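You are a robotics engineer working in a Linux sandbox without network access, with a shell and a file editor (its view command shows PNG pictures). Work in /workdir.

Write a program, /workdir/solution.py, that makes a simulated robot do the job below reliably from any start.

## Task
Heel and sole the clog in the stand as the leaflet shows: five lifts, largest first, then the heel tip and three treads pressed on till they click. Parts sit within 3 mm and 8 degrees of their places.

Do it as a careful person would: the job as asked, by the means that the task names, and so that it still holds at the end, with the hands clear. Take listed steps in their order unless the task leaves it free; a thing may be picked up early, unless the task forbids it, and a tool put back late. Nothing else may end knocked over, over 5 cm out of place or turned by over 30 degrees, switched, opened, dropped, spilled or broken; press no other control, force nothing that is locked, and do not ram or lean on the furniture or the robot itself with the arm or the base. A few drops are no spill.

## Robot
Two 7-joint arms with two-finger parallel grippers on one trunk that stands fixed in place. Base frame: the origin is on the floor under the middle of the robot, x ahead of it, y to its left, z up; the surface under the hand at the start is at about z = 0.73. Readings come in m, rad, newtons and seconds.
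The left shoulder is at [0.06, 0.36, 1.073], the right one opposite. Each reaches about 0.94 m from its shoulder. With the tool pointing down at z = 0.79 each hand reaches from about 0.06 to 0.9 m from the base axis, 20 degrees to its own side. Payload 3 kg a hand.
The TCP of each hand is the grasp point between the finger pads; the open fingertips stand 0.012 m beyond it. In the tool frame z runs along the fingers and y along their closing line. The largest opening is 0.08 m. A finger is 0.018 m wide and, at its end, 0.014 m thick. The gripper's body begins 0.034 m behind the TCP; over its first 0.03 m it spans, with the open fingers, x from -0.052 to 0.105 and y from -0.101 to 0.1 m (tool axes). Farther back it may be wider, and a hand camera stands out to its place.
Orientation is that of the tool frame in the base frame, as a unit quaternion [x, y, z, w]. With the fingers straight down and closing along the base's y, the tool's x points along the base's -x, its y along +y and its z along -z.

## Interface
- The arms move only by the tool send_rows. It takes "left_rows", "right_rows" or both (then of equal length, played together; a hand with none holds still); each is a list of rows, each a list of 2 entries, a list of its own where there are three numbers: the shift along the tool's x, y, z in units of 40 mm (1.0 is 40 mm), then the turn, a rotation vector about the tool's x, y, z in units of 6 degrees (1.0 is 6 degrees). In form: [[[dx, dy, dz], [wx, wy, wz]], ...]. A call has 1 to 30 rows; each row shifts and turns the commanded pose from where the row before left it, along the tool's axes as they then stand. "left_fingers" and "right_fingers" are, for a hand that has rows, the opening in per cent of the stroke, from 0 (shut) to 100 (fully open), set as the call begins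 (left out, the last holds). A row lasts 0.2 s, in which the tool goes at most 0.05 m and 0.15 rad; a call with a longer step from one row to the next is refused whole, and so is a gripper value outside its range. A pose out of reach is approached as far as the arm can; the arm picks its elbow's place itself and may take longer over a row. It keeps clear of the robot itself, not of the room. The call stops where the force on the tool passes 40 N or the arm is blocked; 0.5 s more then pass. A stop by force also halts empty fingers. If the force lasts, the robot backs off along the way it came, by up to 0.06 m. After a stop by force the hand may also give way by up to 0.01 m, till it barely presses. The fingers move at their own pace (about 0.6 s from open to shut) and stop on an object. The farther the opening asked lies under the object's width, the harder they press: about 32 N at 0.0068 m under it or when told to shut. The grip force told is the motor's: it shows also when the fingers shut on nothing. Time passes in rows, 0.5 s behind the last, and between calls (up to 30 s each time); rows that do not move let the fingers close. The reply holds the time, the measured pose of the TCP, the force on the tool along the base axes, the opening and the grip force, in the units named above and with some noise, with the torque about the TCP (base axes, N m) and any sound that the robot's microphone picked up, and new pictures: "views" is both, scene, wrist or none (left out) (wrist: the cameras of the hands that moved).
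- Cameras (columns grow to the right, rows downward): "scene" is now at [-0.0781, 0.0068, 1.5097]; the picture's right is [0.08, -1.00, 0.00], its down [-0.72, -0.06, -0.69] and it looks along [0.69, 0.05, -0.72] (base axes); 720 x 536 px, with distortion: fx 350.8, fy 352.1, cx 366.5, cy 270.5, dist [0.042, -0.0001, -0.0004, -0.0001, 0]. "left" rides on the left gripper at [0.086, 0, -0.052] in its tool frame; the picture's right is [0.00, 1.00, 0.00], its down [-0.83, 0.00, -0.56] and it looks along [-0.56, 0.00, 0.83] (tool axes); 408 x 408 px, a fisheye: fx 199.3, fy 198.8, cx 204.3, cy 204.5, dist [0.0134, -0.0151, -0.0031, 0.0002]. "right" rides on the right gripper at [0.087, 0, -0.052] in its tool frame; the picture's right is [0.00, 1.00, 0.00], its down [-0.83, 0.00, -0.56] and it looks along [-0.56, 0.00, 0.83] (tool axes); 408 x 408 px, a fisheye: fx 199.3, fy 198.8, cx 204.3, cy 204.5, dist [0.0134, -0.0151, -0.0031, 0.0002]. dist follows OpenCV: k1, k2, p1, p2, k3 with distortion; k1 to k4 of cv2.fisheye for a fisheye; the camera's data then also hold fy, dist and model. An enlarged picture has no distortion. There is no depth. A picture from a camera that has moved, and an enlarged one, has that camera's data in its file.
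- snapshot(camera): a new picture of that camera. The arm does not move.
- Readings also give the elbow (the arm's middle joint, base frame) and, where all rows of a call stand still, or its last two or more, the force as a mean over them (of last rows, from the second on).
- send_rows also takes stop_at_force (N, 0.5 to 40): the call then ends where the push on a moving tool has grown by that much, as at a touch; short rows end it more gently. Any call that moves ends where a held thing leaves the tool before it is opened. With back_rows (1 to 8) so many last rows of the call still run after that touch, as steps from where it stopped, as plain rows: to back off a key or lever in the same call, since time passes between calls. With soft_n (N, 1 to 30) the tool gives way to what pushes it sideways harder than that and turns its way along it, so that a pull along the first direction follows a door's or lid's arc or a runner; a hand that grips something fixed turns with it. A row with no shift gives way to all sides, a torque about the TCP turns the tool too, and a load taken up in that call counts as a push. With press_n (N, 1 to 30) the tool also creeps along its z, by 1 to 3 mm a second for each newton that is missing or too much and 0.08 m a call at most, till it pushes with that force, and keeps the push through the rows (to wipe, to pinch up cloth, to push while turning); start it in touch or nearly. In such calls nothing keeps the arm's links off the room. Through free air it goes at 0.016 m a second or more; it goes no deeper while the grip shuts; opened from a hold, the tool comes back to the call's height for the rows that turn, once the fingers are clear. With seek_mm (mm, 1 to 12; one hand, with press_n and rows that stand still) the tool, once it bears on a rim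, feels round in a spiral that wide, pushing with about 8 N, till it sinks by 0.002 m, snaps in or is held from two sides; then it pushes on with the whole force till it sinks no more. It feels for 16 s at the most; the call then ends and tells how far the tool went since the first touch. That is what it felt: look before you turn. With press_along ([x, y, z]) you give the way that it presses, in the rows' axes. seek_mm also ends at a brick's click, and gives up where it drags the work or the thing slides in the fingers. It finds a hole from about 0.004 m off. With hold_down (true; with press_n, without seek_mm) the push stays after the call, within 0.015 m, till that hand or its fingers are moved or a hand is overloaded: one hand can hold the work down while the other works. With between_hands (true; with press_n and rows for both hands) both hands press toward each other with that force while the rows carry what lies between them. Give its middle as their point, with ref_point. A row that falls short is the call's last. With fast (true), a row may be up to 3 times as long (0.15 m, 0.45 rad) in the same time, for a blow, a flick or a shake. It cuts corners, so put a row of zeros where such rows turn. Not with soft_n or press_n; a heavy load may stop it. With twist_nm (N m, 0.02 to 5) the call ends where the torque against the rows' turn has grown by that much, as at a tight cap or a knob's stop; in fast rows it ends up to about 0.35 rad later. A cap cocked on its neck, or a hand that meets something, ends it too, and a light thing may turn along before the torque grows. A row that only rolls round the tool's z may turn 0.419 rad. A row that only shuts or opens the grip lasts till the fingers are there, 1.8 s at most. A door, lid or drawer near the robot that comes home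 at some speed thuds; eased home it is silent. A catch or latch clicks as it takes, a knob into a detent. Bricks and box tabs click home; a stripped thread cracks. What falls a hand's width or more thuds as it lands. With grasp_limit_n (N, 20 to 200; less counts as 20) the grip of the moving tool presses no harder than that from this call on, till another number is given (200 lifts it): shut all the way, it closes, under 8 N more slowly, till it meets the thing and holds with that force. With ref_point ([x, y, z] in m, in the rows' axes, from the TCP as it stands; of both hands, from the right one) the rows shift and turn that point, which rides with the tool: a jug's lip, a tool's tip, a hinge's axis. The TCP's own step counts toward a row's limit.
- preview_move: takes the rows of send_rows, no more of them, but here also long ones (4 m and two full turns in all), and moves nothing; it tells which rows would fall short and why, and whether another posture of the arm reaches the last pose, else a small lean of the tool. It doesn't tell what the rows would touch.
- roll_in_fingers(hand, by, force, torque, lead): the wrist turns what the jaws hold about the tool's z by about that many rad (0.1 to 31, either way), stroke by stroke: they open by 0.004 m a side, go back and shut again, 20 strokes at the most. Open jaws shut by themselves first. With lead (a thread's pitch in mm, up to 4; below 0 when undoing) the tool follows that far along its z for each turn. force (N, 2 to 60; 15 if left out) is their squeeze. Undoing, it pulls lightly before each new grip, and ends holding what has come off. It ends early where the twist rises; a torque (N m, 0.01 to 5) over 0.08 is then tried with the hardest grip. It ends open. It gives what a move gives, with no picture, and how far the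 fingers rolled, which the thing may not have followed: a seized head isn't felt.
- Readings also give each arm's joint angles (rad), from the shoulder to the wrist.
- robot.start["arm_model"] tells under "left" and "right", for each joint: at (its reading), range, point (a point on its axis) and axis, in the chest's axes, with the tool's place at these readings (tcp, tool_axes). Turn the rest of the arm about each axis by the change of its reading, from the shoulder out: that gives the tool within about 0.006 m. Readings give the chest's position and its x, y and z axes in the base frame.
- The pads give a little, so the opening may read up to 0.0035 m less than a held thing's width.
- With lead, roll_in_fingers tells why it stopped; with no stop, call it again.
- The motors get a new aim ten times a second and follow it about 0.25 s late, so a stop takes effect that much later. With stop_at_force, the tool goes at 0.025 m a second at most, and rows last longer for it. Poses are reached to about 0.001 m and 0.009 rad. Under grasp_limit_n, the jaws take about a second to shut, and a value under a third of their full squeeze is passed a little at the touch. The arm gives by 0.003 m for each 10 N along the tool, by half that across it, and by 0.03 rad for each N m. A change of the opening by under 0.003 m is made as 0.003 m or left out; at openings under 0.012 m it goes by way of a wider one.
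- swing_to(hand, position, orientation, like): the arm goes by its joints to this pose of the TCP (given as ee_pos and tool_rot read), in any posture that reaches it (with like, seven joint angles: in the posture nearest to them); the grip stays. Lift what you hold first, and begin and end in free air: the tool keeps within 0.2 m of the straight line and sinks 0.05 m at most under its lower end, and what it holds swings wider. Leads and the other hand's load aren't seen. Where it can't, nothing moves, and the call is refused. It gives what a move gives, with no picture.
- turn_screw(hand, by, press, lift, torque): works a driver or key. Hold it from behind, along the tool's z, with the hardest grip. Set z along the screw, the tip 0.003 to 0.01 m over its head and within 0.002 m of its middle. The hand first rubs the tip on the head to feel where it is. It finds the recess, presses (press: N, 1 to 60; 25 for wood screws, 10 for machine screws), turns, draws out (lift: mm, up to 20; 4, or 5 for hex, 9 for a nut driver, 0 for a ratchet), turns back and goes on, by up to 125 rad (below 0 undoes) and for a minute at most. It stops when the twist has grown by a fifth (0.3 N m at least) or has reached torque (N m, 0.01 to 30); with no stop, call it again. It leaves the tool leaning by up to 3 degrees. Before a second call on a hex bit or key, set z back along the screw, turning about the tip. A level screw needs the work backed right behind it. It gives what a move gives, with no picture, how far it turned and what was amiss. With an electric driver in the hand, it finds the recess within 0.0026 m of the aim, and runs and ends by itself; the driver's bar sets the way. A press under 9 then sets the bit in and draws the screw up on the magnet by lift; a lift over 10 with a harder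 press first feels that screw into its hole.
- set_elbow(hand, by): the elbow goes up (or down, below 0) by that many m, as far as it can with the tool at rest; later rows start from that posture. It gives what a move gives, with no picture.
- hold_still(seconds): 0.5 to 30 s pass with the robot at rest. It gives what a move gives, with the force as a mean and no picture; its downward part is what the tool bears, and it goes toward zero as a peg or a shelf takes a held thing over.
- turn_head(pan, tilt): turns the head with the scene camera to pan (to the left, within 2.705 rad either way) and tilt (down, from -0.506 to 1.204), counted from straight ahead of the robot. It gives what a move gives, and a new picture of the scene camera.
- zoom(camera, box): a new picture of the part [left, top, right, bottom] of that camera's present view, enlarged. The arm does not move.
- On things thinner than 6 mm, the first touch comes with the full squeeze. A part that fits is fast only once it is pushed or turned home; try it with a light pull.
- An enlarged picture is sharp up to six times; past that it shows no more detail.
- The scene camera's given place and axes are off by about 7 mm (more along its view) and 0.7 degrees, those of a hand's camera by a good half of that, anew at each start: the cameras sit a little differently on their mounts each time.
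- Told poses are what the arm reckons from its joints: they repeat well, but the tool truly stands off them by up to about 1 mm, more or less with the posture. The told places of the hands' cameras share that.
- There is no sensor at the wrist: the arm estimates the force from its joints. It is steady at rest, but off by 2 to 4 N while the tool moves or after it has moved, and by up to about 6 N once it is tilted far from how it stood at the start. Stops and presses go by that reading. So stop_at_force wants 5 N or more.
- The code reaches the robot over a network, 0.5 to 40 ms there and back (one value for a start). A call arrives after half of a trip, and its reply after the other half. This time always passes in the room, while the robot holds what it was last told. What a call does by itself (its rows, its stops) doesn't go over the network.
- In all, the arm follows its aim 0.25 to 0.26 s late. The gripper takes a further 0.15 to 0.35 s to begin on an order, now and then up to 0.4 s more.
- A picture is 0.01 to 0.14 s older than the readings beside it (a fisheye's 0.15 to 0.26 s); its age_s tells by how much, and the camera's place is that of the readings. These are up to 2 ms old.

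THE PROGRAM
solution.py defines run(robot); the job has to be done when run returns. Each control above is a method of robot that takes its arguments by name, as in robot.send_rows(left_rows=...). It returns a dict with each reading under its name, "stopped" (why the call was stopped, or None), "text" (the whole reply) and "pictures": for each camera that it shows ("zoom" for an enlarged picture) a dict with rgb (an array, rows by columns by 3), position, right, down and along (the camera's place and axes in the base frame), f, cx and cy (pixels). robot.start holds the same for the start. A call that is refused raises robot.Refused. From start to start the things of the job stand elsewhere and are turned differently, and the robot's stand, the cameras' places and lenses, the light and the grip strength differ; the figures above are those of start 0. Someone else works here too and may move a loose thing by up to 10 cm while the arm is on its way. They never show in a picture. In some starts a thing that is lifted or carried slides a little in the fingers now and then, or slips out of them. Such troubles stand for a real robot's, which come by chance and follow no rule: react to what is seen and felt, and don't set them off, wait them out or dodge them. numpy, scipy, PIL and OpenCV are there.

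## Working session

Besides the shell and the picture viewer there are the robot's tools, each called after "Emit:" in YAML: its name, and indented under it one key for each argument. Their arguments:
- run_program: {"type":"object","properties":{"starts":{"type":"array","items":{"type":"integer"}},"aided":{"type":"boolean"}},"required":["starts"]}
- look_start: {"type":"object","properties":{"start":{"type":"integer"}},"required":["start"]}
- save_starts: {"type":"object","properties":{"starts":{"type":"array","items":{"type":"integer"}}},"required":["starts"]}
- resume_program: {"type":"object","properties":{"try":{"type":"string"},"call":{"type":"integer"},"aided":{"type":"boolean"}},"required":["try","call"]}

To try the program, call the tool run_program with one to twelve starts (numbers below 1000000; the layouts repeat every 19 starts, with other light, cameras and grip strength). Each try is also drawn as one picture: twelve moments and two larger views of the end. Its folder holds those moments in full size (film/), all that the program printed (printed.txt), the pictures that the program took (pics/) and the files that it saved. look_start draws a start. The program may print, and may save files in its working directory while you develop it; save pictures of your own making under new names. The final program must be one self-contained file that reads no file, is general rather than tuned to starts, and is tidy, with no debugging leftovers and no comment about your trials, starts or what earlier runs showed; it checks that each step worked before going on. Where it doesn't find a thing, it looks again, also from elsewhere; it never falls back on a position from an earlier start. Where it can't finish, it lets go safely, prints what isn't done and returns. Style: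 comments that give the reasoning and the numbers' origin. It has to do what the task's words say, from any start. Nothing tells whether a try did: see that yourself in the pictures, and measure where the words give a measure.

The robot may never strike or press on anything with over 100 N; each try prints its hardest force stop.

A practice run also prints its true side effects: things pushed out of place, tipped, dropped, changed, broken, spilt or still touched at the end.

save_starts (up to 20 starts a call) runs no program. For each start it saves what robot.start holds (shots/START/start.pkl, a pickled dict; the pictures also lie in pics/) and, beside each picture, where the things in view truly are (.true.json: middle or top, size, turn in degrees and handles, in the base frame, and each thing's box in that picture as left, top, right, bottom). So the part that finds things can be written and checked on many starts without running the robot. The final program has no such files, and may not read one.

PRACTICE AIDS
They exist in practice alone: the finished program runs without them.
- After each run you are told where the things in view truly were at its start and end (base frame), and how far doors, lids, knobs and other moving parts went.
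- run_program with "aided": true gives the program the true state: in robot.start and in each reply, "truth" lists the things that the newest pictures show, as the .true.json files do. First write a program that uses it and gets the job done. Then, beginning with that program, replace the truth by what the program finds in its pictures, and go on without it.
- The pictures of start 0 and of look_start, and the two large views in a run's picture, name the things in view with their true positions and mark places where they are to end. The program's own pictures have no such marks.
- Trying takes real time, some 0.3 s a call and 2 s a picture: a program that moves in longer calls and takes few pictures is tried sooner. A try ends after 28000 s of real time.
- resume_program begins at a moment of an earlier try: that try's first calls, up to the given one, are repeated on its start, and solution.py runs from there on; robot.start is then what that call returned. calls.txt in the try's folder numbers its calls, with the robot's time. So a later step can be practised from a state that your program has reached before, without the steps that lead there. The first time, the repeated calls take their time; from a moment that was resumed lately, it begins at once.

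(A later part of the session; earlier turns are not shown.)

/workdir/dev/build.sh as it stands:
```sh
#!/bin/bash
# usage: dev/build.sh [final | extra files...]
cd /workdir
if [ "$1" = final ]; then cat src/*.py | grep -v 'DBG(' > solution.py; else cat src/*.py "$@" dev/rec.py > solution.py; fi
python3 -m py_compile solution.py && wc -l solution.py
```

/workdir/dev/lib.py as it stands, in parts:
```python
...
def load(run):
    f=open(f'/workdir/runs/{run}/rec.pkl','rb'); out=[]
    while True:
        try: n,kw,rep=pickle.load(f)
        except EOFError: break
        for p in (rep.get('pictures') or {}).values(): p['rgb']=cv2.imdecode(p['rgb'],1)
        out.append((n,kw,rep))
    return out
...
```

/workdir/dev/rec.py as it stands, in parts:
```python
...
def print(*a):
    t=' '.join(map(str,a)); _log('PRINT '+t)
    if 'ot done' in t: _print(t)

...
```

```bash
cd /workdir; cat dev/rec.py; grep -n -B6 -A8 'sits on top' runs/057_start565/log.txt runs/057_start595/log.txt | cut -c1-260
```

```text
# ---- development wrapper: records every call --------------------------------------------------
import pickle as _pickle, cv2 as _cv2
class _Rec:
    def __init__(s, robot):
        s._r = robot; s.Refused = robot.Refused; s._f = open('rec.pkl', 'wb'); s.start = robot.start; s.n = 0
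        s._put('start', {}, robot.start)
    def _put(s, name, kw, rep):
        rep = dict(rep)
        if rep.get('pictures'):
            rep['pictures'] = {k: dict(p, rgb=_cv2.imencode('.png', p['rgb'], [_cv2.IMWRITE_PNG_COMPRESSION, 1])[1]) for k, p in rep['pictures'].items()}
        _pickle.dump((name, kw, rep), s._f); s._f.flush()
    def __getattr__(s, name):
        def call(**kw):
            rep = s.last = getattr(s._r, name)(**kw); s._put(name, kw, rep); s.n += 1
            if rep.get('stopped') or rep.get('heard'): _log('   [%d] %s: stopped=%s heard=%s' % (s.n, name, (rep.get('stopped') or '')[:110], rep.get('heard')))
            return rep
        return call
_run = run
def run(robot):
    global REC
    REC = _Rec(robot)
    _run(REC)

def DBG(tag,name,info,where=None,view=None,shape=None):
    np.set_printoptions(precision=2,suppress=True,linewidth=200)
    _log('[%d] %s %s %s'%(REC.n,tag,name,str(info).replace('array','').replace('np.float64','')))
    if view is not None:
        with open('dbg.pkl','ab') as f: _pickle.dump(dict(n=REC.n,tag=tag,name=name,where=where,camera=view.camera,tool=view.tool,opening=view.opening,side=view.arm.side,mount=view.arm.mount),f)
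        im=np.ascontiguousarray(view.lens['rgb'][:,:,::-1]); pts=apply(where,shape.contour(apply(inverse(where),view.eye),view.scale(where[:3,3])>3)[0])
        for u,v in view.project(pts[view.sees(pts,())]): cv2.circle(im,(int(round(u*16)),int(round(v*16))),14,(255,0,255),-1,cv2.LINE_AA,4)
        cv2.imwrite('d%03d_%s.jpg'%(REC.n,tag),im)

def SQ(part,grip,arm):
    w=arm.tool@inverse(grip); v=arm.look_at(apply(w,part.solid.corners),7)
    DBG('shut',part.name,arm.opening,v.tool@inverse(grip),v,part)

def _log(t):
    with open('log.txt','a') as f: f.write(t+'\n')
_print=print
def print(*a):
    t=' '.join(map(str,a)); _log('PRINT '+t)
    if 'ot done' in t: _print(t)

_insp=Cobbler.inspect
def _i(k,near):
    f=_insp(k,near)
    for t in (REC.last.get('truth') or []):
        if t['name'].replace(' heel lift',' lift').replace('black ','')==k.wanted.name:
            _log('      truth %s rel %s tilt %s'%(np.round(1000*np.array(t['centre'])),apply(inverse(k.bench.clog),1000*np.array(t['centre'])).round(),t.get('tilt')))
    return f
Cobbler.inspect=_i
runs/057_start565/log.txt-42-[122] grip small lift (([-0.21,  0.2 , -0.24,  0.21, -0.48,  0.18]), (0.99), 45.2)
runs/057_start565/log.txt-43-[124] grip small lift (([-0.1 , -0.05,  0.13, -0.34,  0.22, -0.33]), (0.95), 45.2)
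runs/057_start565/log.txt-44-[125] posts small lift (([ 0.32, -0.08, -0.12,  0.02, -0.04, -0.1 ]), 0.8)
runs/057_start565/log.txt-45-[127] grip small lift (([-0.03,  0.03,  0.01,  0.25, -0.02,  0.24]), (0.97), 45.2)
runs/057_start565/log.txt-46-   [132] send_rows: stopped=stopped in row 8 (left hand): the force on the tool changed by as much as was asked; the commanded pose now li heard=None
runs/057_start565/log.txt-47-[132] touch small lift (([  4.38,   0.5 , -24.97,  -0.06,  -0.07,   0.17]), (26.0), False)
runs/057_start565/log.txt:48:PRINT small lift: it sits on top of its posts; trying again
runs/057_start565/log.txt-49-[136] grip small lift (([ 0.05,  0.  , -0.04, -0.06, -0.02,  0.04]), (0.98), 45.2)
runs/057_start565/log.txt-50-[137] posts small lift (([ 0.12, -0.12, -0.03,  0.02, -0.02, -0.04]), 0.81)
runs/057_start565/log.txt-51-[139] grip small lift (([-0.06,  0.  ,  0.04,  0.08,  0.03, -0.03]), (0.97), 45.2)
runs/057_start565/log.txt-52-[141] touch small lift (([  3.51,  -0.07, -20.21,   0.12,  -0.05,   0.05]), (26.0), False)
runs/057_start565/log.txt-53-[142] down small lift (([-0.31,  0.07, -0.47,  0.12, -0.05,  0.05]), False, [0.3, 0.0, 0.4])
runs/057_start565/log.txt-54-[145] seat small lift (([ 0.82,  0.15,  0.83, -0.29,  0.01, -0.19]), 0.86)
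runs/057_start565/log.txt-55-[145] locate smallest lift 
runs/057_start565/log.txt-56-[147] inspect smallest lift {'smallest lift': (0.97), 'heel tip': (0.25)}
--
runs/057_start595/log.txt-94-[255] grip heel tip (([ 0.21,  0.22,  0.69, -0.07, -0.21, -0.41]), (0.99), 35.4)
runs/057_start595/log.txt-95-[257] grip heel tip (([ 0.14,  0.02, -0.15, -0.1 , -0.1 ,  0.11]), (1.0), 35.4)
runs/057_start595/log.txt-96-[258] posts heel tip (([ 0.06,  0.25, -0.  ,  0.03, -0.01,  0.01]), 0.87)
runs/057_start595/log.txt-97-[260] grip heel tip (([ 0.37,  0.  , -0.33, -0.01, -0.31, -0.06]), (0.97), 37.2)
runs/057_start595/log.txt-98-   [262] send_rows: stopped=stopped in row 8 (left hand): the force on the tool changed by as much as was asked; the commanded pose now li heard=None
runs/057_start595/log.txt-99-[262] touch heel tip (([ 0.03,  0.69, -4.7 ,  0.07, -0.38,  0.21]), (6.0), False)
runs/057_start595/log.txt:100:PRINT heel tip: it sits on top of its posts; trying again
runs/057_start595/log.txt-101-[266] grip heel tip (([ 0.05,  0.01, -0.01,  0.13,  0.02,  0.08]), (0.99), 37.2)
runs/057_start595/log.txt-102-[267] posts heel tip (([ 0.26,  0.09,  0.03,  0.03, -0.  , -0.14]), 0.85)
runs/057_start595/log.txt-103-[269] grip heel tip (([-0.11, -0.02,  0.07, -0.12,  0.05, -0.03]), (0.99), 37.2)
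runs/057_start595/log.txt-104-[274] touch heel tip (([-0.19,  0.13, -2.33,  0.01, -0.07, -0.07]), (6.0), False)
runs/057_start595/log.txt-105-   [275] send_rows: stopped= heard=snap
runs/057_start595/log.txt-106-[275] down heel tip (([ 0.31,  0.33, -1.12,  0.01, -0.07, -0.07]), True, [-8.0, 3.8, 19.2])
runs/057_start595/log.txt-107-[279] seat heel tip (([-0.07,  0.09,  1.48,  0.2 ,  0.36,  0.11]), 0.99)
runs/057_start595/log.txt-108-[279] locate toe plate 
```

```bash
cd /workdir; python3 - <<'E'
import pickle,numpy as np
np.set_printoptions(precision=4,suppress=True,linewidth=200)
f=open('runs/057_start255/rec.pkl','rb'); R=[]
while True:
    try: R.append(pickle.load(f))
    except EOFError: break
for n in range(117,125):
    name,kw,rep=R[n]
    print(n,name,{k:(len(v),np.round(v[0],3).tolist()) if 'rows' in k else v for k,v in kw.items()})
    print('   ',rep['left_ee_pos'],rep['left_tool_rot'],rep['left_ft_force'],rep['left_ft_torque'],rep['left_grip_width'],rep['left_joint angles'],rep['left_elbow'])
    if rep.get('stopped'): print(rep['text'][:900])
E
ls runs/057_start255/film; cat dev/mont.py
```

```text
117 zoom {'camera': 'left', 'box': [128, 201, 280, 353]}
00_0s.png
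01_24s.png
02_57s.png
03_111s.png
04_140s.png
05_177s.png
06_239s.png
07_300s.png
08_375s.png
09_468s.png
10_582s.png
11_685s.png
import sys,glob
from PIL import Image, ImageDraw
def mont(files,out,cols=4,size=408):
    ims=[Image.open(f).convert('RGB') for f in files]
    rows=(len(ims)+cols-1)//cols
    W=Image.new('RGB',(cols*size,rows*size))
    for i,(im,f) in enumerate(zip(ims,files)):
        s=size/max(im.size); im=im.resize((int(im.size[0]*s),int(im.size[1]*s)),Image.LANCZOS)
        ImageDraw.Draw(im).text((2,2),f.split('/')[-1][:-4],fill=(255,255,0))
        W.paste(im,((i%cols)*size,(i//cols)*size))
    W.save(out)
if __name__=='__main__':
    mont(sys.argv[3:],'/workdir/pics/m.png',int(sys.argv[1]),int(sys.argv[2]))Traceback (most recent call last):
  File "<stdin>", line 10, in <module>
KeyError: 'left_ee_pos'
```

```bash
cd /workdir; python3 - <<'E'
import pickle,numpy as np
np.set_printoptions(precision=4,suppress=True,linewidth=200)
f=open('runs/057_start255/rec.pkl','rb'); R=[]
while True:
    try: R.append(pickle.load(f))
    except EOFError: break
for n in range(116,125):
    name,kw,rep=R[n]
    print(n,name,{k:(len(v),np.round(v[0],3).tolist()) if 'rows' in k else v for k,v in kw.items()})
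    if 'left_ee_pos' in rep: print('   ',rep['left_ee_pos'],rep['left_tool_rot'],rep['left_ft_force'],rep['left_ft_torque'],rep['left_grip_width'],rep['left_joint angles'],rep['left_elbow'])
    if rep.get('stopped'): print(rep['text'][:900])
E
cd /workdir; grep -l 'passed its limit' runs/*/log.txt | head -30
```

```text
116 send_rows {'left_rows': (7, [[0.0, -0.003, -1.0], [-0.0, -0.0, 0.0]])}
    [0.6801, 0.0377, 0.8902] [0.977, -0.215, 0.0, -0.004] [0.3, 0.0, -0.7] [-0.04, -0.17, -0.11] 0.0561 [0.367, 0.667, 0.138, 1.58, -0.117, 0.904, -3.026] [0.2979, 0.256, 1.2712]
117 zoom {'camera': 'left', 'box': [128, 201, 280, 353]}
118 send_rows {'left_rows': (14, [[0.0, 0.0, 0.0], [-0.0, -0.0, -0.0]])}
    [0.4143, 0.0751, 0.8888] [0.977, -0.215, 0.003, -0.003] [0.9, 0.2, -0.4] [0.03, -0.03, 0.09] 0.0561 [0.431, 0.056, 0.244, 2.552, -0.042, 0.532, -2.862] [0.1399, 0.3011, 1.384]
119 send_rows {'left_rows': (30, [[-0.0, 0.001, 0.123], [0.0, -0.0, 0.0]]), 'stop_at_force': 8.0}
    [0.4146, 0.0745, 0.7571] [0.977, -0.215, 0.003, -0.003] [0.8, 0.1, 0.3] [-0.1, -0.11, -0.16] 0.0561 [0.543, 0.443, 0.093, 2.496, -0.234, 0.206, -2.717] [0.2361, 0.2448, 1.3229]
120 send_rows {'left_rows': (1, [[0.0, 0.0, 0.0], [0.0, 0.0, 0.0]]), 'stop_at_force': 8.0}
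    [0.4147, 0.0745, 0.7572] [0.977, -0.215, 0.003, -0.003] [0.7, 0.3, 0.2] [-0.11, -0.12, -0.16] 0.0561 [0.543, 0.443, 0.093, 2.496, -0.234, 0.206, -2.717] [0.2361, 0.2448, 1.3229]
121 send_rows {'left_rows': (13, [[-0.0, 0.0, 0.034], [0.001, -0.001, 0.0]]), 'stop_at_force': 8.0}
    [0.4158, 0.074, 0.752] [0.977, -0.213, 0.002, -0.001] [0.6, 0.4, -0.1] [-0.03, -0.22, -0.07] 0.0498 [0.541, 0.463, 0.094, 2.487, -0.236, 0.197, -2.716] [0.24, 0.2431, 1.3191]
time: 268.3
left_ee_pos: [0.4158, 0.074, 0.752]
left_tool_rot: [0.977, -0.213, 0.002, -0.001]
left_ft_force: [0.6, 0.4, -0.1]
left_ft_torque: [-0.03, -0.22, -0.07]
left_grip_width: 0.0498
left_grasp_force: 0.3
left_joint angles: [0.541, 0.463, 0.094, 2.487, -0.236, 0.197, -2.716]
left_elbow: [0.24, 0.2431, 1.3191]
right_ee_pos: [0.3811, -0.4815, 1.0005]
right_tool_rot: [-0.003, 1.0, -0.001, 0.0]
right_ft_force: [-0.6, -0.7, 0.2]
right_ft_torque: [0.33, -0.24, -0.05]
right_grip_width: 0.0799
right_grasp_force: 0.0
right_joint angles: [-0.206, -0.557, -0.162, 2.801, -0.11, 0.894, -0.281]
right_elbow: [-0.0381, -0.353, 1.3841]
left joints allow a turn about the tool's z of: [1.571, -5.76]
chest position: [-0.0001, -0.0002, 1.0734]
chest axes: [[1.0, 0.0, 0.0], [0.0, 1.0, 0.0001], [0.0, -0.0001, 1.0]]
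head pan, tilt: [0.0, 0.799]
stops so far: 1, the hardest at 40 N
stopped in row 6 (left ha
122 send_rows {'left_rows': (6, [[0.0, 0.0, 0.0], [0.0, 0.0, 0.0]]), 'left_fingers': 74.75}
    [0.415, 0.074, 0.7518] [0.977, -0.213, 0.002, -0.001] [0.6, -0.1, -0.1] [-0.04, -0.2, -0.04] 0.0599 [0.541, 0.463, 0.093, 2.489, -0.236, 0.195, -2.714] [0.24, 0.2431, 1.3191]
123 send_rows {'left_rows': (8, [[0.003, -0.002, -0.862], [-0.0, 0.0, 0.0]])}
    [0.4141, 0.0739, 0.8895] [0.977, -0.213, 0.002, -0.001] [1.5, 0.2, 0.1] [-0.03, -0.13, -0.03] 0.0599 [0.403, 0.056, 0.272, 2.55, -0.038, 0.534, -2.862] [0.1409, 0.301, 1.384]
124 send_rows {'left_rows': (10, [[-0.0, 0.0, 0.0], [-0.0, 0.0, 0.0]])}
    [0.3403, 0.11, 0.8893] [0.966, -0.259, 0.001, -0.001] [0.9, 0.4, -0.6] [-0.15, -0.14, -0.14] 0.0599 [0.452, -0.152, 0.297, 2.803, 0.086, 0.487, -2.997] [0.076, 0.325, 1.3971]
runs/031_start66/log.txt
runs/057_start255/log.txt
```

```bash
cd /workdir; dev/build.sh final; cp solution.py dev/solution_058.py; rm -rf dev/src_058; cp -r src dev/src_058; awk 'length>120' solution.py | head; grep -n -i -E 'DBG|truth|pickle|open\(|imwrite|wanted|aided' solution.py; python3 -m pyflakes solution.py 2>&1 | head; python3 - <<'E'
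import ast,re,collections
s=open('/workdir/solution.py').read(); t=ast.parse(s)
words=collections.Counter(re.findall(r'\w+',s))
for n in ast.walk(t):
    if isinstance(n,(ast.FunctionDef,ast.ClassDef)) and words[n.name]<2: print('unused',n.name)
    if isinstance(n,ast.Name) and isinstance(n.ctx,ast.Store) and words[n.id]<2: print('unused var',n.id,n.lineno)
    if isinstance(n,ast.Attribute) and isinstance(n.ctx,ast.Store) and words[n.attr]<2: print('unused attr',n.attr,n.lineno)
E
```

```text
2038 solution.py
python3.13: No module named pyflakes
```

Emit:
run_program:
  starts: [5000,5001,5002,5003,5004,5005,5006,5007,5008,5009,5010,5011]

```text
start 5000: the program ran to its end; ended at 823 s after 361 calls; force stops 0; side effects: none; picture: runs/058_start5000/film.png
truly, at the start (base frame, m): largest heel lift middle [0.774, 0.149, 0.741], turned -95.0 degrees; large heel lift middle [0.843, 0.348, 0.741], turned -54.0 degrees; medium heel lift middle [0.62, 0.319, 0.741], turned -55.0 degrees; small heel lift middle [0.784, -0.007, 0.741], turned 43.0 degrees; smallest heel lift middle [0.713, 0.295, 0.741], turned 176.0 degrees; black heel tip middle [0.84, 0.124, 0.741], turned 91.0 degrees; ball tread middle [0.468, -0.097, 0.735], turned -127.0 degrees; front tread middle [0.551, -0.354, 0.735], turned -2.0 degrees; toe plate middle [0.689, -0.269, 0.741], turned -39.0 degrees; finished wooden clog middle [0.802, -0.195, 0.778], turned -90.0 degrees; unfinished wooden clog middle [0.675, 0.03, 0.792], turned -90.0 degrees; iron shoe stand middle [0.675, 0.03, 0.774], turned -90.0 degrees; teal work mat middle [0.73, 0.03, 0.733], turned -90.0 degrees; clog leaflet middle [0.991, -0.039, 0.863], turned -89.0 degrees
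truly, at the end (base frame, m): largest heel lift middle [0.675, 0.121, 0.781], turned -89.0 degrees; large heel lift middle [0.675, 0.119, 0.791], turned -89.0 degrees; medium heel lift middle [0.675, 0.118, 0.801], turned -90.0 degrees; small heel lift middle [0.675, 0.117, 0.811], turned -90.0 degrees; smallest heel lift middle [0.675, 0.116, 0.821], turned -90.0 degrees; black heel tip middle [0.675, 0.115, 0.832], turned -89.0 degrees; ball tread middle [0.676, 0.002, 0.831], turned -90.0 degrees; front tread middle [0.676, -0.032, 0.831], turned -90.0 degrees; toe plate middle [0.676, -0.066, 0.831], turned -90.0 degrees
largest lift: stopped in row 4 (left hand): the held thing left the tool; the commanded pose is now the measured one; trying again
small lift: it has moved; trying again
toe plate: stopped in row 5 (right hand): the held thing left the tool; the commanded pose is now the measured one; trying again
Done: all nine parts are on the clog.

start 5001: the program ran to its end; ended at 800 s after 341 calls; force stops 0; side effects: none; picture: runs/058_start5001/film.png
truly, at the start (base frame, m): largest heel lift middle [0.66, 0.173, 0.741], turned -82.0 degrees; large heel lift middle [0.498, 0.291, 0.741], turned 122.0 degrees; medium heel lift middle [0.511, 0.2, 0.741], turned 67.0 degrees; small heel lift middle [0.734, 0.138, 0.741], turned 169.0 degrees; smallest heel lift middle [0.76, 0.269, 0.741], turned -3.0 degrees; black heel tip middle [0.716, -0.065, 0.741], turned -12.0 degrees; ball tread middle [0.541, -0.298, 0.741], turned 95.0 degrees; front tread middle [0.549, -0.458, 0.735], turned 62.0 degrees; toe plate middle [0.51, -0.204, 0.741], turned 117.0 degrees; unfinished wooden clog middle [0.575, -0.02, 0.792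], turned -90.0 degrees; finished wooden clog middle [0.702, -0.245, 0.778], turned -90.0 degrees; iron shoe stand middle [0.575, -0.02, 0.774], turned -90.0 degrees; teal work mat middle [0.63, -0.02, 0.733], turned -90.0 degrees; green shorts middle [0.746, 0.512, 0.763], its own corners (two of the hem, then the upper outer ends) [[0.7, 0.523, 0.731], [0.709, 0.394, 0.731], [0.814, 0.394, 0.736], [0.839, 0.543, 0.732]], the middle of its top edge [0.766, 0.437, 0.731], 18% lying open
truly, at the end (base frame, m): largest heel lift middle [0.575, 0.069, 0.781], turned -90.0 degrees; large heel lift middle [0.575, 0.069, 0.791], turned -90.0 degrees; medium heel lift middle [0.576, 0.067, 0.801], turned -90.0 degrees; small heel lift middle [0.576, 0.067, 0.811], turned -90.0 degrees; smallest heel lift middle [0.576, 0.066, 0.821], turned -90.0 degrees; black heel tip middle [0.575, 0.065, 0.832], turned -90.0 degrees; ball tread middle [0.576, -0.049, 0.831], turned -90.0 degrees; front tread middle [0.576, -0.083, 0.831], turned -91.0 degrees; toe plate middle [0.576, -0.117, 0.831], turned -89.0 degrees; green shorts middle [0.746, 0.512, 0.763], its own corners (two of the hem, then the upper outer ends) [[0.7, 0.523, 0.731], [0.709, 0.394, 0.731], [0.814, 0.394, 0.736], [0.839, 0.543, 0.732]], the middle of its top edge [0.766, 0.437, 0.731], 18% lying open
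small lift: it has moved; trying again
Done: all nine parts are on the clog.

start 5002: the program ran to its end; ended at 837 s after 372 calls; force stops 0; side effects: none; picture: runs/058_start5002/film.png
truly, at the start (base frame, m): largest heel lift middle [0.778, 0.133, 0.741], turned 124.0 degrees; large heel lift middle [0.634, 0.277, 0.741], turned -125.0 degrees; medium heel lift middle [0.62, 0.121, 0.741], turned -85.0 degrees; small heel lift middle [0.736, 0.018, 0.741], turned 119.0 degrees; smallest heel lift middle [0.791, 0.268, 0.741], turned -102.0 degrees; black heel tip middle [0.754, -0.073, 0.741], turned -23.0 degrees; ball tread middle [0.539, -0.517, 0.735], turned 92.0 degrees; front tread middle [0.664, -0.27, 0.741], turned 171.0 degrees; toe plate middle [0.584, -0.321, 0.741], turned 26.0 degrees; unfinished wooden clog middle [0.625, -0.07, 0.792], turned -90.0 degrees; finished wooden clog middle [0.752, -0.295, 0.778], turned -90.0 degrees; iron shoe stand middle [0.625, -0.07, 0.774], turned -90.0 degrees; teal work mat middle [0.68, -0.07, 0.733], turned -90.0 degrees
truly, at the end (base frame, m): largest heel lift middle [0.627, 0.022, 0.781], turned -90.0 degrees; large heel lift middle [0.627, 0.021, 0.791], turned -90.0 degrees; medium heel lift middle [0.627, 0.019, 0.801], turned -90.0 degrees; small heel lift middle [0.626, 0.019, 0.811], turned -90.0 degrees; smallest heel lift middle [0.626, 0.018, 0.821], turned -90.0 degrees; black heel tip middle [0.626, 0.016, 0.832], turned -90.0 degrees; ball tread middle [0.626, -0.097, 0.831], turned -90.0 degrees; front tread middle [0.626, -0.131, 0.831], turned -90.0 degrees; toe plate middle [0.626, -0.165, 0.831], turned -90.0 degrees
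small lift: stopped in row 4 (left hand): the held thing left the tool; the commanded pose is now the measured one; trying again
small lift: it has moved; trying again
heel tip: it sits on top of its posts; trying again
Done: all nine parts are on the clog.

start 5003: the program ran to its end; ended at 714 s after 327 calls; force stops 0; side effects: none; picture: runs/058_start5003/film.png
truly, at the start (base frame, m): largest heel lift middle [0.765, 0.08, 0.741], turned 98.0 degrees; large heel lift middle [0.641, 0.263, 0.741], turned -74.0 degrees; medium heel lift middle [0.59, 0.065, 0.739], turned -177.0 degrees; small heel lift middle [0.842, 0.115, 0.741], turned -84.0 degrees; smallest heel lift middle [0.74, 0.241, 0.741], turned 89.0 degrees; black heel tip middle [0.843, 0.039, 0.741], turned 164.0 degrees; ball tread middle [0.586, -0.402, 0.739], turned 15.0 degrees; front tread middle [0.628, -0.297, 0.741], turned -9.0 degrees; toe plate middle [0.665, -0.504, 0.735], turned -71.0 degrees; unfinished wooden clog middle [0.675, -0.07, 0.792], turned -90.0 degrees; iron shoe stand middle [0.675, -0.07, 0.774], turned -90.0 degrees; finished wooden clog middle [0.802, -0.295, 0.778], turned -90.0 degrees; teal work mat middle [0.73, -0.07, 0.733], turned -90.0 degrees
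truly, at the end (base frame, m): largest heel lift middle [0.676, 0.019, 0.781], turned -90.0 degrees; large heel lift middle [0.677, 0.019, 0.791], turned -91.0 degrees; medium heel lift middle [0.677, 0.017, 0.801], turned -91.0 degrees; small heel lift middle [0.676, 0.016, 0.811], turned -90.0 degrees; smallest heel lift middle [0.676, 0.016, 0.821], turned -90.0 degrees; black heel tip middle [0.676, 0.015, 0.832], turned -90.0 degrees; ball tread middle [0.676, -0.099, 0.831], turned -90.0 degrees; front tread middle [0.676, -0.133, 0.831], turned -91.0 degrees; toe plate middle [0.676, -0.167, 0.831], turned -91.0 degrees
smallest lift: it has moved; trying again
Done: all nine parts are on the clog.

start 5004: the program ran to its end; ended at 1211 s after 495 calls; force stops 0; side effects: none; picture: runs/058_start5004/film.png
truly, at the start (base frame, m): largest heel lift middle [0.81, 0.073, 0.741], turned -82.0 degrees; large heel lift middle [0.73, 0.201, 0.741], turned -64.0 degrees; medium heel lift middle [0.692, 0.089, 0.741], turned -151.0 degrees; small heel lift middle [0.827, -0.021, 0.741], turned 138.0 degrees; smallest heel lift middle [0.836, 0.153, 0.741], turned -152.0 degrees; black heel tip middle [0.887, -0.113, 0.741], turned -109.0 degrees; ball tread middle [0.701, -0.328, 0.741], turned -32.0 degrees; front tread middle [0.755, -0.496, 0.739], turned -15.0 degrees; toe plate middle [0.603, -0.406, 0.735], turned -141.0 degrees; unfinished wooden clog middle [0.725, -0.12, 0.792], turned -90.0 degrees
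truly, at the end (base frame, m): largest heel lift middle [0.726, -0.028, 0.781], turned -90.0 degrees; large heel lift middle [0.727, -0.03, 0.791], turned -90.0 degrees; medium heel lift middle [0.726, -0.031, 0.801], turned -90.0 degrees; small heel lift middle [0.726, -0.031, 0.811], turned -90.0 degrees; smallest heel lift middle [0.726, -0.033, 0.821], turned -90.0 degrees; black heel tip middle [0.726, -0.033, 0.832], turned -90.0 degrees; ball tread middle [0.726, -0.147, 0.831], turned -90.0 degrees; front tread middle [0.727, -0.181, 0.831], turned -90.0 degrees; toe plate middle [0.727, -0.215, 0.831], turned -90.0 degrees
largest lift: stopped in row 4 (left hand): the held thing left the tool; the commanded pose is now the measured one; trying again
medium lift: stopped in row 8 (left hand): the held thing left the tool; the commanded pose is now the measured one; trying again
ball tread: stopped in row 6 (right hand): the held thing left the tool; the commanded pose is now the measured one; trying again
Done: all nine parts are on the clog.

start 5005: the program ran to its end; ended at 777 s after 363 calls; force stops 0; side effects: none; picture: runs/058_start5005/film.png
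truly, at the start (base frame, m): largest heel lift middle [0.715, 0.258, 0.741], turned -61.0 degrees; large heel lift middle [0.559, 0.417, 0.741], turned -146.0 degrees; medium heel lift middle [0.586, 0.334, 0.741], turned 12.0 degrees; small heel lift middle [0.678, 0.035, 0.741], turned 30.0 degrees; smallest heel lift middle [0.74, 0.391, 0.741], turned -158.0 degrees; black heel tip middle [0.738, 0.155, 0.741], turned -46.0 degrees; ball tread middle [0.453, -0.034, 0.735], turned 168.0 degrees; front tread middle [0.394, -0.166, 0.735], turned -143.0 degrees; toe plate middle [0.562, -0.284, 0.74], turned -21.0 degrees; unfinished wooden clog middle [0.575, 0.08, 0.792], turned -90.0 degrees; iron shoe stand middle [0.575, 0.08, 0.774], turned -90.0 degrees; finished wooden clog middle [0.702, -0.145, 0.778], turned -90.0 degrees; teal work mat middle [0.63, 0.08, 0.733], turned -90.0 degrees
truly, at the end (base frame, m): largest heel lift middle [0.575, 0.17, 0.781], turned -90.0 degrees; large heel lift middle [0.576, 0.169, 0.791], turned -90.0 degrees; medium heel lift middle [0.576, 0.168, 0.801], turned -90.0 degrees; small heel lift middle [0.576, 0.167, 0.811], turned -90.0 degrees; smallest heel lift middle [0.576, 0.166, 0.821], turned -90.0 degrees; black heel tip middle [0.576, 0.165, 0.832], turned -90.0 degrees; ball tread middle [0.576, 0.052, 0.831], turned -90.0 degrees; front tread middle [0.576, 0.018, 0.831], turned -90.0 degrees; toe plate middle [0.576, -0.016, 0.831], turned -90.0 degrees
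heel tip: it has moved; trying again
toe plate: it sits on top of its posts; trying again
Done: all nine parts are on the clog.

start 5006: the program ran to its end; ended at 714 s after 321 calls; force stops 0; side effects: none; picture: runs/058_start5006/film.png
truly, at the start (base frame, m): largest heel lift middle [0.66, 0.223, 0.741], turned -82.0 degrees; large heel lift middle [0.578, 0.35, 0.741], turned 49.0 degrees; medium heel lift middle [0.487, 0.23, 0.739], turned 130.0 degrees; small heel lift middle [0.724, 0.147, 0.741], turned 1.0 degrees; smallest heel lift middle [0.698, 0.345, 0.741], turned 127.0 degrees; black heel tip middle [0.666, 0.056, 0.741], turned -59.0 degrees; ball tread middle [0.569, -0.158, 0.741], turned -145.0 degrees; front tread middle [0.496, -0.34, 0.739], turned 115.0 degrees; toe plate middle [0.437, -0.259, 0.735], turned 51.0 degrees; finished wooden clog middle [0.702, -0.195, 0.778], turned -90.0 degrees; unfinished wooden clog middle [0.575, 0.03, 0.792], turned -90.0 degrees; iron shoe stand middle [0.575, 0.03, 0.774], turned -90.0 degrees; teal work mat middle [0.63, 0.03, 0.733], turned -90.0 degrees; clog leaflet middle [0.876, 0.018, 0.863], turned -91.0 degrees; green shorts middle [0.746, 0.562, 0.763], its own corners (two of the hem, then the upper outer ends) [[0.701, 0.573, 0.731], [0.709, 0.444, 0.731], [0.814, 0.444, 0.736], [0.839, 0.593, 0.732]], the middle of its top edge [0.766, 0.487, 0.731], 18% lying open
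truly, at the end (base frame, m): largest heel lift middle [0.576, 0.121, 0.781], turned -90.0 degrees; large heel lift middle [0.576, 0.12, 0.791], turned -89.0 degrees; medium heel lift middle [0.576, 0.119, 0.801], turned -90.0 degrees; small heel lift middle [0.577, 0.118, 0.811], turned -90.0 degrees; smallest heel lift middle [0.576, 0.117, 0.821], turned -90.0 degrees; black heel tip middle [0.576, 0.116, 0.832], turned -90.0 degrees; ball tread middle [0.577, 0.003, 0.831], turned -90.0 degrees; front tread middle [0.577, -0.031, 0.831], turned -90.0 degrees; toe plate middle [0.577, -0.065, 0.831], turned -90.0 degrees; green shorts middle [0.746, 0.562, 0.763], its own corners (two of the hem, then the upper outer ends) [[0.701, 0.573, 0.731], [0.709, 0.444, 0.731], [0.814, 0.444, 0.736], [0.839, 0.593, 0.732]], the middle of its top edge [0.766, 0.487, 0.731], 18% lying open
largest lift: it has moved; trying again
front tread: stopped in row 10 (right hand): the held thing left the tool; the commanded pose is now the measured one; trying again
Done: all nine parts are on the clog.

start 5007: the program ran to its end; ended at 817 s after 371 calls; force stops 0; side effects: none; picture: runs/058_start5007/film.png
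truly, at the start (base frame, m): largest heel lift middle [0.652, 0.237, 0.741], turned 166.0 degrees; large heel lift middle [0.587, 0.376, 0.741], turned -164.0 degrees; medium heel lift middle [0.506, 0.212, 0.741], turned -98.0 degrees; small heel lift middle [0.735, 0.252, 0.741], turned -155.0 degrees; smallest heel lift middle [0.702, 0.331, 0.741], turned 93.0 degrees; black heel tip middle [0.694, 0.02, 0.741], turned -74.0 degrees; ball tread middle [0.585, -0.284, 0.741], turned 22.0 degrees; front tread middle [0.61, -0.158, 0.741], turned 49.0 degrees; toe plate middle [0.497, -0.33, 0.74], turned 29.0 degrees; unfinished wooden clog middle [0.575, 0.03, 0.792], turned -90.0 degrees; finished wooden clog middle [0.702, -0.195, 0.778], turned -90.0 degrees; iron shoe stand middle [0.575, 0.03, 0.774], turned -90.0 degrees; teal work mat middle [0.63, 0.03, 0.733], turned -90.0 degrees; clog leaflet middle [0.887, 0.1, 0.863], turned -90.0 degrees
truly, at the end (base frame, m): largest heel lift middle [0.576, 0.12, 0.781], turned -90.0 degrees; large heel lift middle [0.575, 0.119, 0.791], turned -90.0 degrees; medium heel lift middle [0.575, 0.117, 0.801], turned -90.0 degrees; small heel lift middle [0.576, 0.116, 0.811], turned -90.0 degrees; smallest heel lift middle [0.576, 0.115, 0.821], turned -90.0 degrees; black heel tip middle [0.576, 0.115, 0.832], turned -90.0 degrees; ball tread middle [0.576, 0.001, 0.831], turned -90.0 degrees; front tread middle [0.576, -0.033, 0.831], turned -90.0 degrees; toe plate middle [0.576, -0.067, 0.831], turned -90.0 degrees; green shorts middle [0.746, 0.562, 0.763], its own corners (two of the hem, then the upper outer ends) [[0.701, 0.573, 0.731], [0.709, 0.444, 0.731], [0.814, 0.444, 0.736], [0.839, 0.593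, 0.732]], the middle of its top edge [0.766, 0.487, 0.731], 18% lying open
toe plate: it has moved; trying again
Done: all nine parts are on the clog.

start 5008: the program ran to its end; ended at 771 s after 349 calls; force stops 0; side effects: none; picture: runs/058_start5008/film.png
truly, at the start (base frame, m): largest heel lift middle [0.791, 0.028, 0.741], turned 176.0 degrees; large heel lift middle [0.589, 0.21, 0.739], turned 77.0 degrees; medium heel lift middle [0.858, 0.271, 0.741], turned -172.0 degrees; small heel lift middle [0.796, -0.065, 0.741], turned 60.0 degrees; smallest heel lift middle [0.68, 0.168, 0.741], turned 11.0 degrees; black heel tip middle [0.838, 0.19, 0.741], turned -131.0 degrees; ball tread middle [0.739, -0.4, 0.738], turned -102.0 degrees; front tread middle [0.585, -0.32, 0.739], turned 109.0 degrees; toe plate middle [0.45, -0.156, 0.735], turned 103.0 degrees; unfinished wooden clog middle [0.675, -0.02, 0.792], turned -90.0 degrees; iron shoe stand middle [0.675, -0.02, 0.774], turned -90.0 degrees; finished wooden clog middle [0.802, -0.245, 0.778], turned -90.0 degrees
truly, at the end (base frame, m): largest heel lift middle [0.676, 0.07, 0.781], turned -91.0 degrees; large heel lift middle [0.677, 0.069, 0.791], turned -90.0 degrees; medium heel lift middle [0.676, 0.068, 0.801], turned -90.0 degrees; small heel lift middle [0.676, 0.068, 0.811], turned -90.0 degrees; smallest heel lift middle [0.676, 0.066, 0.821], turned -90.0 degrees; black heel tip middle [0.676, 0.065, 0.832], turned -90.0 degrees; ball tread middle [0.675, -0.048, 0.831], turned -90.0 degrees; front tread middle [0.675, -0.082, 0.831], turned -91.0 degrees; toe plate middle [0.675, -0.116, 0.831], turned -90.0 degrees
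medium lift: stopped in row 4 (left hand): the held thing left the tool; the commanded pose is now the measured one; trying again
small lift: stopped in row 6 (right hand): the held thing left the tool; the commanded pose is now the measured one; trying again
Done: all nine parts are on the clog.

start 5009: the program ran to its end; ended at 856 s after 379 calls; force stops 0; side effects: none; picture: runs/058_start5009/film.png
truly, at the start (base frame, m): largest heel lift middle [0.791, 0.176, 0.741], turned -75.0 degrees; large heel lift middle [0.587, 0.289, 0.741], turned -114.0 degrees; medium heel lift middle [0.601, 0.199, 0.741], turned -65.0 degrees; small heel lift middle [0.712, 0.159, 0.741], turned 161.0 degrees; smallest heel lift middle [0.728, 0.253, 0.741], turned -179.0 degrees; black heel tip middle [0.742, -0.083, 0.741], turned 137.0 degrees; ball tread middle [0.544, -0.36, 0.74], turned -41.0 degrees; front tread middle [0.498, -0.164, 0.735], turned -132.0 degrees; toe plate middle [0.583, -0.274, 0.741], turned 67.0 degrees; unfinished wooden clog middle [0.625, -0.02, 0.792], turned -90.0 degrees; iron shoe stand middle [0.625, -0.02, 0.774], turned -90.0 degrees; finished wooden clog middle [0.752, -0.245, 0.778], turned -90.0 degrees; teal work mat middle [0.68, -0.02, 0.733], turned -90.0 degrees
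truly, at the end (base frame, m): largest heel lift middle [0.625, 0.07, 0.781], turned -90.0 degrees; large heel lift middle [0.625, 0.069, 0.791], turned -90.0 degrees; medium heel lift middle [0.625, 0.068, 0.801], turned -90.0 degrees; small heel lift middle [0.625, 0.067, 0.811], turned -90.0 degrees; smallest heel lift middle [0.625, 0.066, 0.821], turned -90.0 degrees; black heel tip middle [0.626, 0.066, 0.832], turned -90.0 degrees; ball tread middle [0.626, -0.048, 0.831], turned -90.0 degrees; front tread middle [0.626, -0.082, 0.831], turned -90.0 degrees; toe plate middle [0.626, -0.116, 0.831], turned -90.0 degrees
smallest lift: it has moved; trying again
heel tip: stopped in row 22 (right hand): the held thing left the tool; the commanded pose is now the measured one; trying again
heel tip: the hands do not get together; trying again
heel tip: stopped in row 5 (right hand): the held thing left the tool; the commanded pose is now the measured one; trying again
Done: all nine parts are on the clog.

start 5010: the program ran to its end; ended at 835 s after 375 calls; force stops 0; side effects: none; picture: runs/058_start5010/film.png
truly, at the start (base frame, m): largest heel lift middle [0.698, 0.125, 0.741], turned -170.0 degrees; large heel lift middle [0.733, 0.216, 0.741], turned -71.0 degrees; medium heel lift middle [0.57, 0.281, 0.741], turned 23.0 degrees; small heel lift middle [0.664, -0.078, 0.741], turned 178.0 degrees; smallest heel lift middle [0.568, 0.149, 0.741], turned 82.0 degrees; black heel tip middle [0.679, -0.14, 0.741], turned -5.0 degrees; ball tread middle [0.478, -0.265, 0.738], turned 69.0 degrees; front tread middle [0.506, -0.334, 0.741], turned 121.0 degrees; toe plate middle [0.544, -0.43, 0.741], turned -134.0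 degrees; unfinished wooden clog middle [0.575, -0.07, 0.792], turned -90.0 degrees; finished wooden clog middle [0.702, -0.295, 0.778], turned -90.0 degrees; iron shoe stand middle [0.575, -0.07, 0.774], turned -90.0 degrees; teal work mat middle [0.63, -0.07, 0.733], turned -90.0 degrees; green shorts middle [0.746, 0.463, 0.763], its own corners (two of the hem, then the upper outer ends) [[0.7, 0.473, 0.731], [0.709, 0.344, 0.731], [0.813, 0.345, 0.736], [0.839, 0.493, 0.732]], the middle of its top edge [0.766, 0.387, 0.731], 18% lying open
truly, at the end (base frame, m): largest heel lift middle [0.574, 0.022, 0.781], turned -90.0 degrees; large heel lift middle [0.575, 0.021, 0.791], turned -90.0 degrees; medium heel lift middle [0.575, 0.019, 0.801], turned -90.0 degrees; small heel lift middle [0.575, 0.019, 0.811], turned -90.0 degrees; smallest heel lift middle [0.575, 0.017, 0.821], turned -90.0 degrees; black heel tip middle [0.575, 0.017, 0.832], turned -91.0 degrees; ball tread middle [0.575, -0.097, 0.831], turned -90.0 degrees; front tread middle [0.575, -0.131, 0.832], turned -89.0 degrees; toe plate middle [0.574, -0.165, 0.831], turned -90.0 degrees; green shorts middle [0.746, 0.463, 0.763], its own corners (two of the hem, then the upper outer ends) [[0.7, 0.473, 0.731], [0.709, 0.344, 0.731], [0.813, 0.345, 0.736], [0.839, 0.493, 0.732]], the middle of its top edge [0.766, 0.387, 0.731], 18% lying open; finished wooden clog middle [0.702, -0.295, 0.778], turned -90.0 degrees
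small lift: stopped in row 4 (right hand): the held thing left the tool; the commanded pose is now the measured one; trying again
heel tip: it has moved; trying again
heel tip: it sits on top of its posts; trying again
Done: all nine parts are on the clog.

start 5011: the program ran to its end; ended at 701 s after 330 calls; force stops 0; side effects: none; picture: runs/058_start5011/film.png
truly, at the start (base frame, m): largest heel lift middle [0.66, 0.173, 0.741], turned -82.0 degrees; large heel lift middle [0.671, 0.313, 0.741], turned -89.0 degrees; medium heel lift middle [0.557, 0.169, 0.741], turned 45.0 degrees; small heel lift middle [0.679, 0.088, 0.741], turned 20.0 degrees; smallest heel lift middle [0.572, 0.352, 0.739], turned 1.0 degrees; black heel tip middle [0.741, -0.015, 0.741], turned -37.0 degrees; ball tread middle [0.533, -0.221, 0.741], turned -11.0 degrees; front tread middle [0.569, -0.296, 0.741], turned -89.0 degrees; toe plate middle [0.598, -0.214, 0.741], turned 89.0 degrees; finished wooden clog middle [0.702, -0.245, 0.778], turned -90.0 degrees; unfinished wooden clog middle [0.575, -0.02, 0.792], turned -90.0 degrees; iron shoe stand middle [0.575, -0.02, 0.774], turned -90.0 degrees; clog leaflet middle [0.896, -0.142, 0.863], turned -88.0 degrees; teal work mat middle [0.63, -0.02, 0.733], turned -90.0 degrees; green shorts middle [0.746, 0.513, 0.763], its own corners (two of the hem, then the upper outer ends) [[0.7, 0.523, 0.731], [0.709, 0.394, 0.731], [0.813, 0.395, 0.736], [0.839, 0.543, 0.732]], the middle of its top edge [0.766, 0.437, 0.731], 18% lying open
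truly, at the end (base frame, m): largest heel lift middle [0.576, 0.07, 0.781], turned -90.0 degrees; large heel lift middle [0.576, 0.068, 0.791], turned -90.0 degrees; medium heel lift middle [0.576, 0.067, 0.801], turned -90.0 degrees; small heel lift middle [0.576, 0.067, 0.811], turned -90.0 degrees; smallest heel lift middle [0.576, 0.066, 0.821], turned -90.0 degrees; black heel tip middle [0.576, 0.065, 0.832], turned -90.0 degrees; ball tread middle [0.576, -0.049, 0.831], turned -90.0 degrees; front tread middle [0.576, -0.083, 0.831], turned -90.0 degrees; toe plate middle [0.576, -0.117, 0.831], turned -90.0 degrees; green shorts middle [0.746, 0.513, 0.763], its own corners (two of the hem, then the upper outer ends) [[0.7, 0.523, 0.731], [0.709, 0.394, 0.731], [0.813, 0.395, 0.736], [0.839, 0.543, 0.732]], the middle of its top edge [0.766, 0.437, 0.731], 18% lying open
Done: all nine parts are on the clog.
```

```bash
cd /workdir; ls runs/058_start5010 runs/058_start5010/film; ls runs/058_start5010/pics | tail -12; tail -32 runs/058_start5010/calls.txt | tr '\n' ';'; cat runs/058_start5010/printed.txt | cut -c1-200
```

```text
runs/058_start5010:
calls.txt
film
film.png
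pics
printed.txt
solution.py

runs/058_start5010/film:
00_0s.png
01_24s.png
02_54s.png
03_109s.png
04_139s.png
05_179s.png
06_251s.png
07_324s.png
08_405s.png
09_509s.png
10_671s.png
11_835s.png
399_zoom.json
399_zoom.png
405_zoom.json
405_zoom.png
407_zoom.json
407_zoom.png
408_zoom.json
408_zoom.png
410_zoom.json
410_zoom.png
419_zoom.json
419_zoom.png
344 772.0 s send_rows;345 773.5 s send_rows;346 773.5 s zoom;347 777.0 s send_rows;348 777.0 s zoom;349 779.4 s send_rows;350 785.9 s send_rows;351 788.8 s send_rows;352 788.8 s preview_move;353 794.9 s send_rows;354 794.9 s zoom;355 796.8 s send_rows;356 799.5 s send_rows;357 801.6 s send_rows;358 803.1 s send_rows;359 805.0 s send_rows;360 805.1 s zoom;361 812.6 s send_rows;362 812.6 s zoom;363 812.6 s zoom;364 814.6 s send_rows;365 814.6 s zoom;366 816.1 s send_rows;367 817.6 s send_rows;368 819.1 s send_rows;369 821.8 s send_rows;370 824.3 s send_rows;371 827.3 s send_rows;372 829.0 s send_rows;373 830.5 s send_rows;374 830.5 s zoom;375 834.7 s send_rows;small lift: stopped in row 4 (right hand): the held thing left the tool; the commanded pose is now the measured one; trying again
heel tip: it has moved; trying again
heel tip: it sits on top of its posts; trying again
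Done: all nine parts are on the clog.
```

View /workdir/runs/058_start5010/film.png

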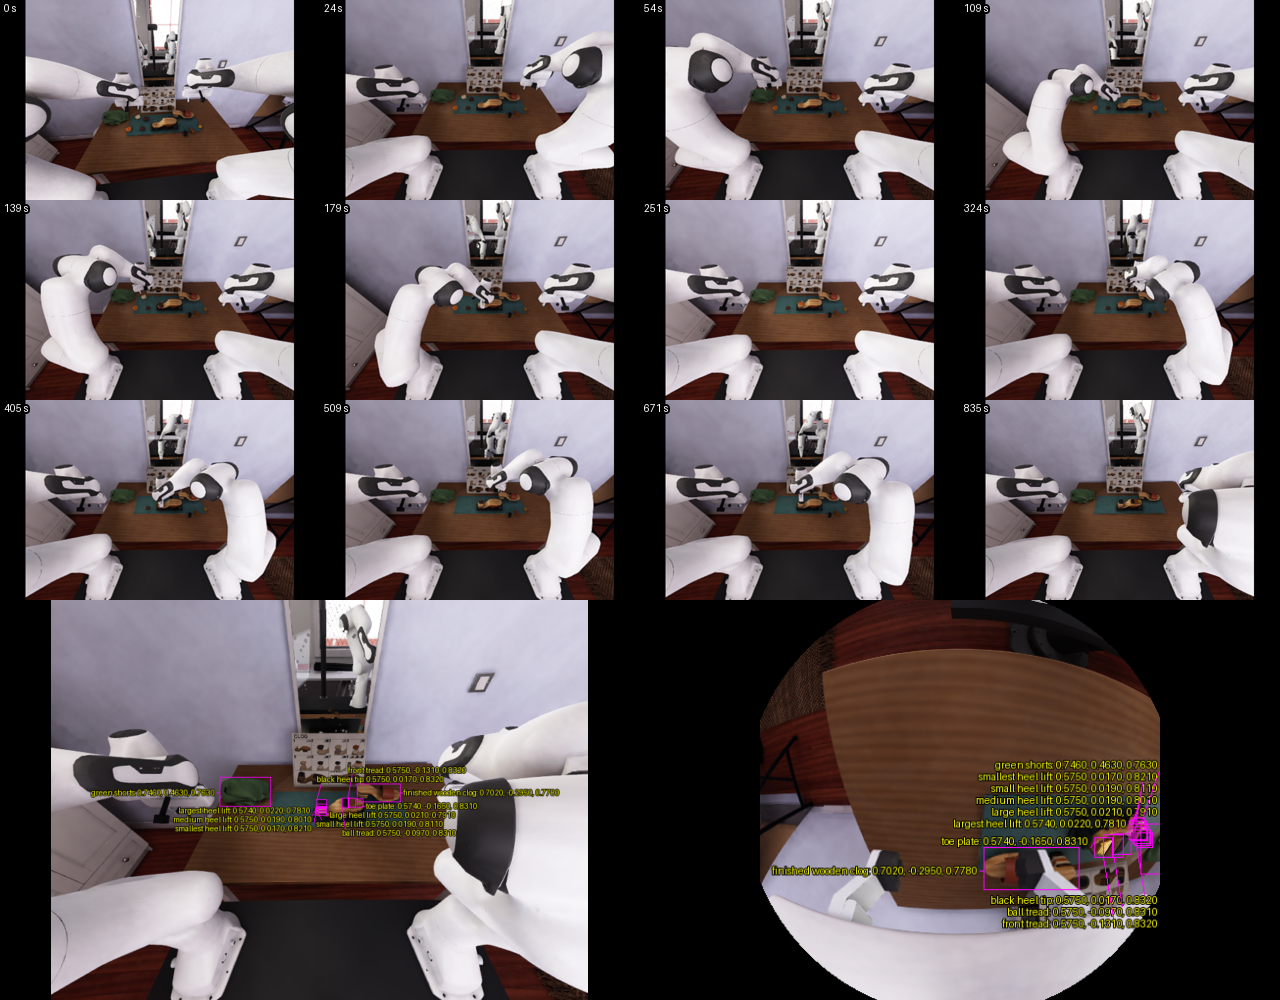

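```bash
cd /workdir; python3 dev/mont.py 2 560 runs/058_start5010/pics/419_zoom.png runs/058_start5011/pics/$(ls runs/058_start5011/pics | grep png | tail -1)
```

```text
(no output)
```

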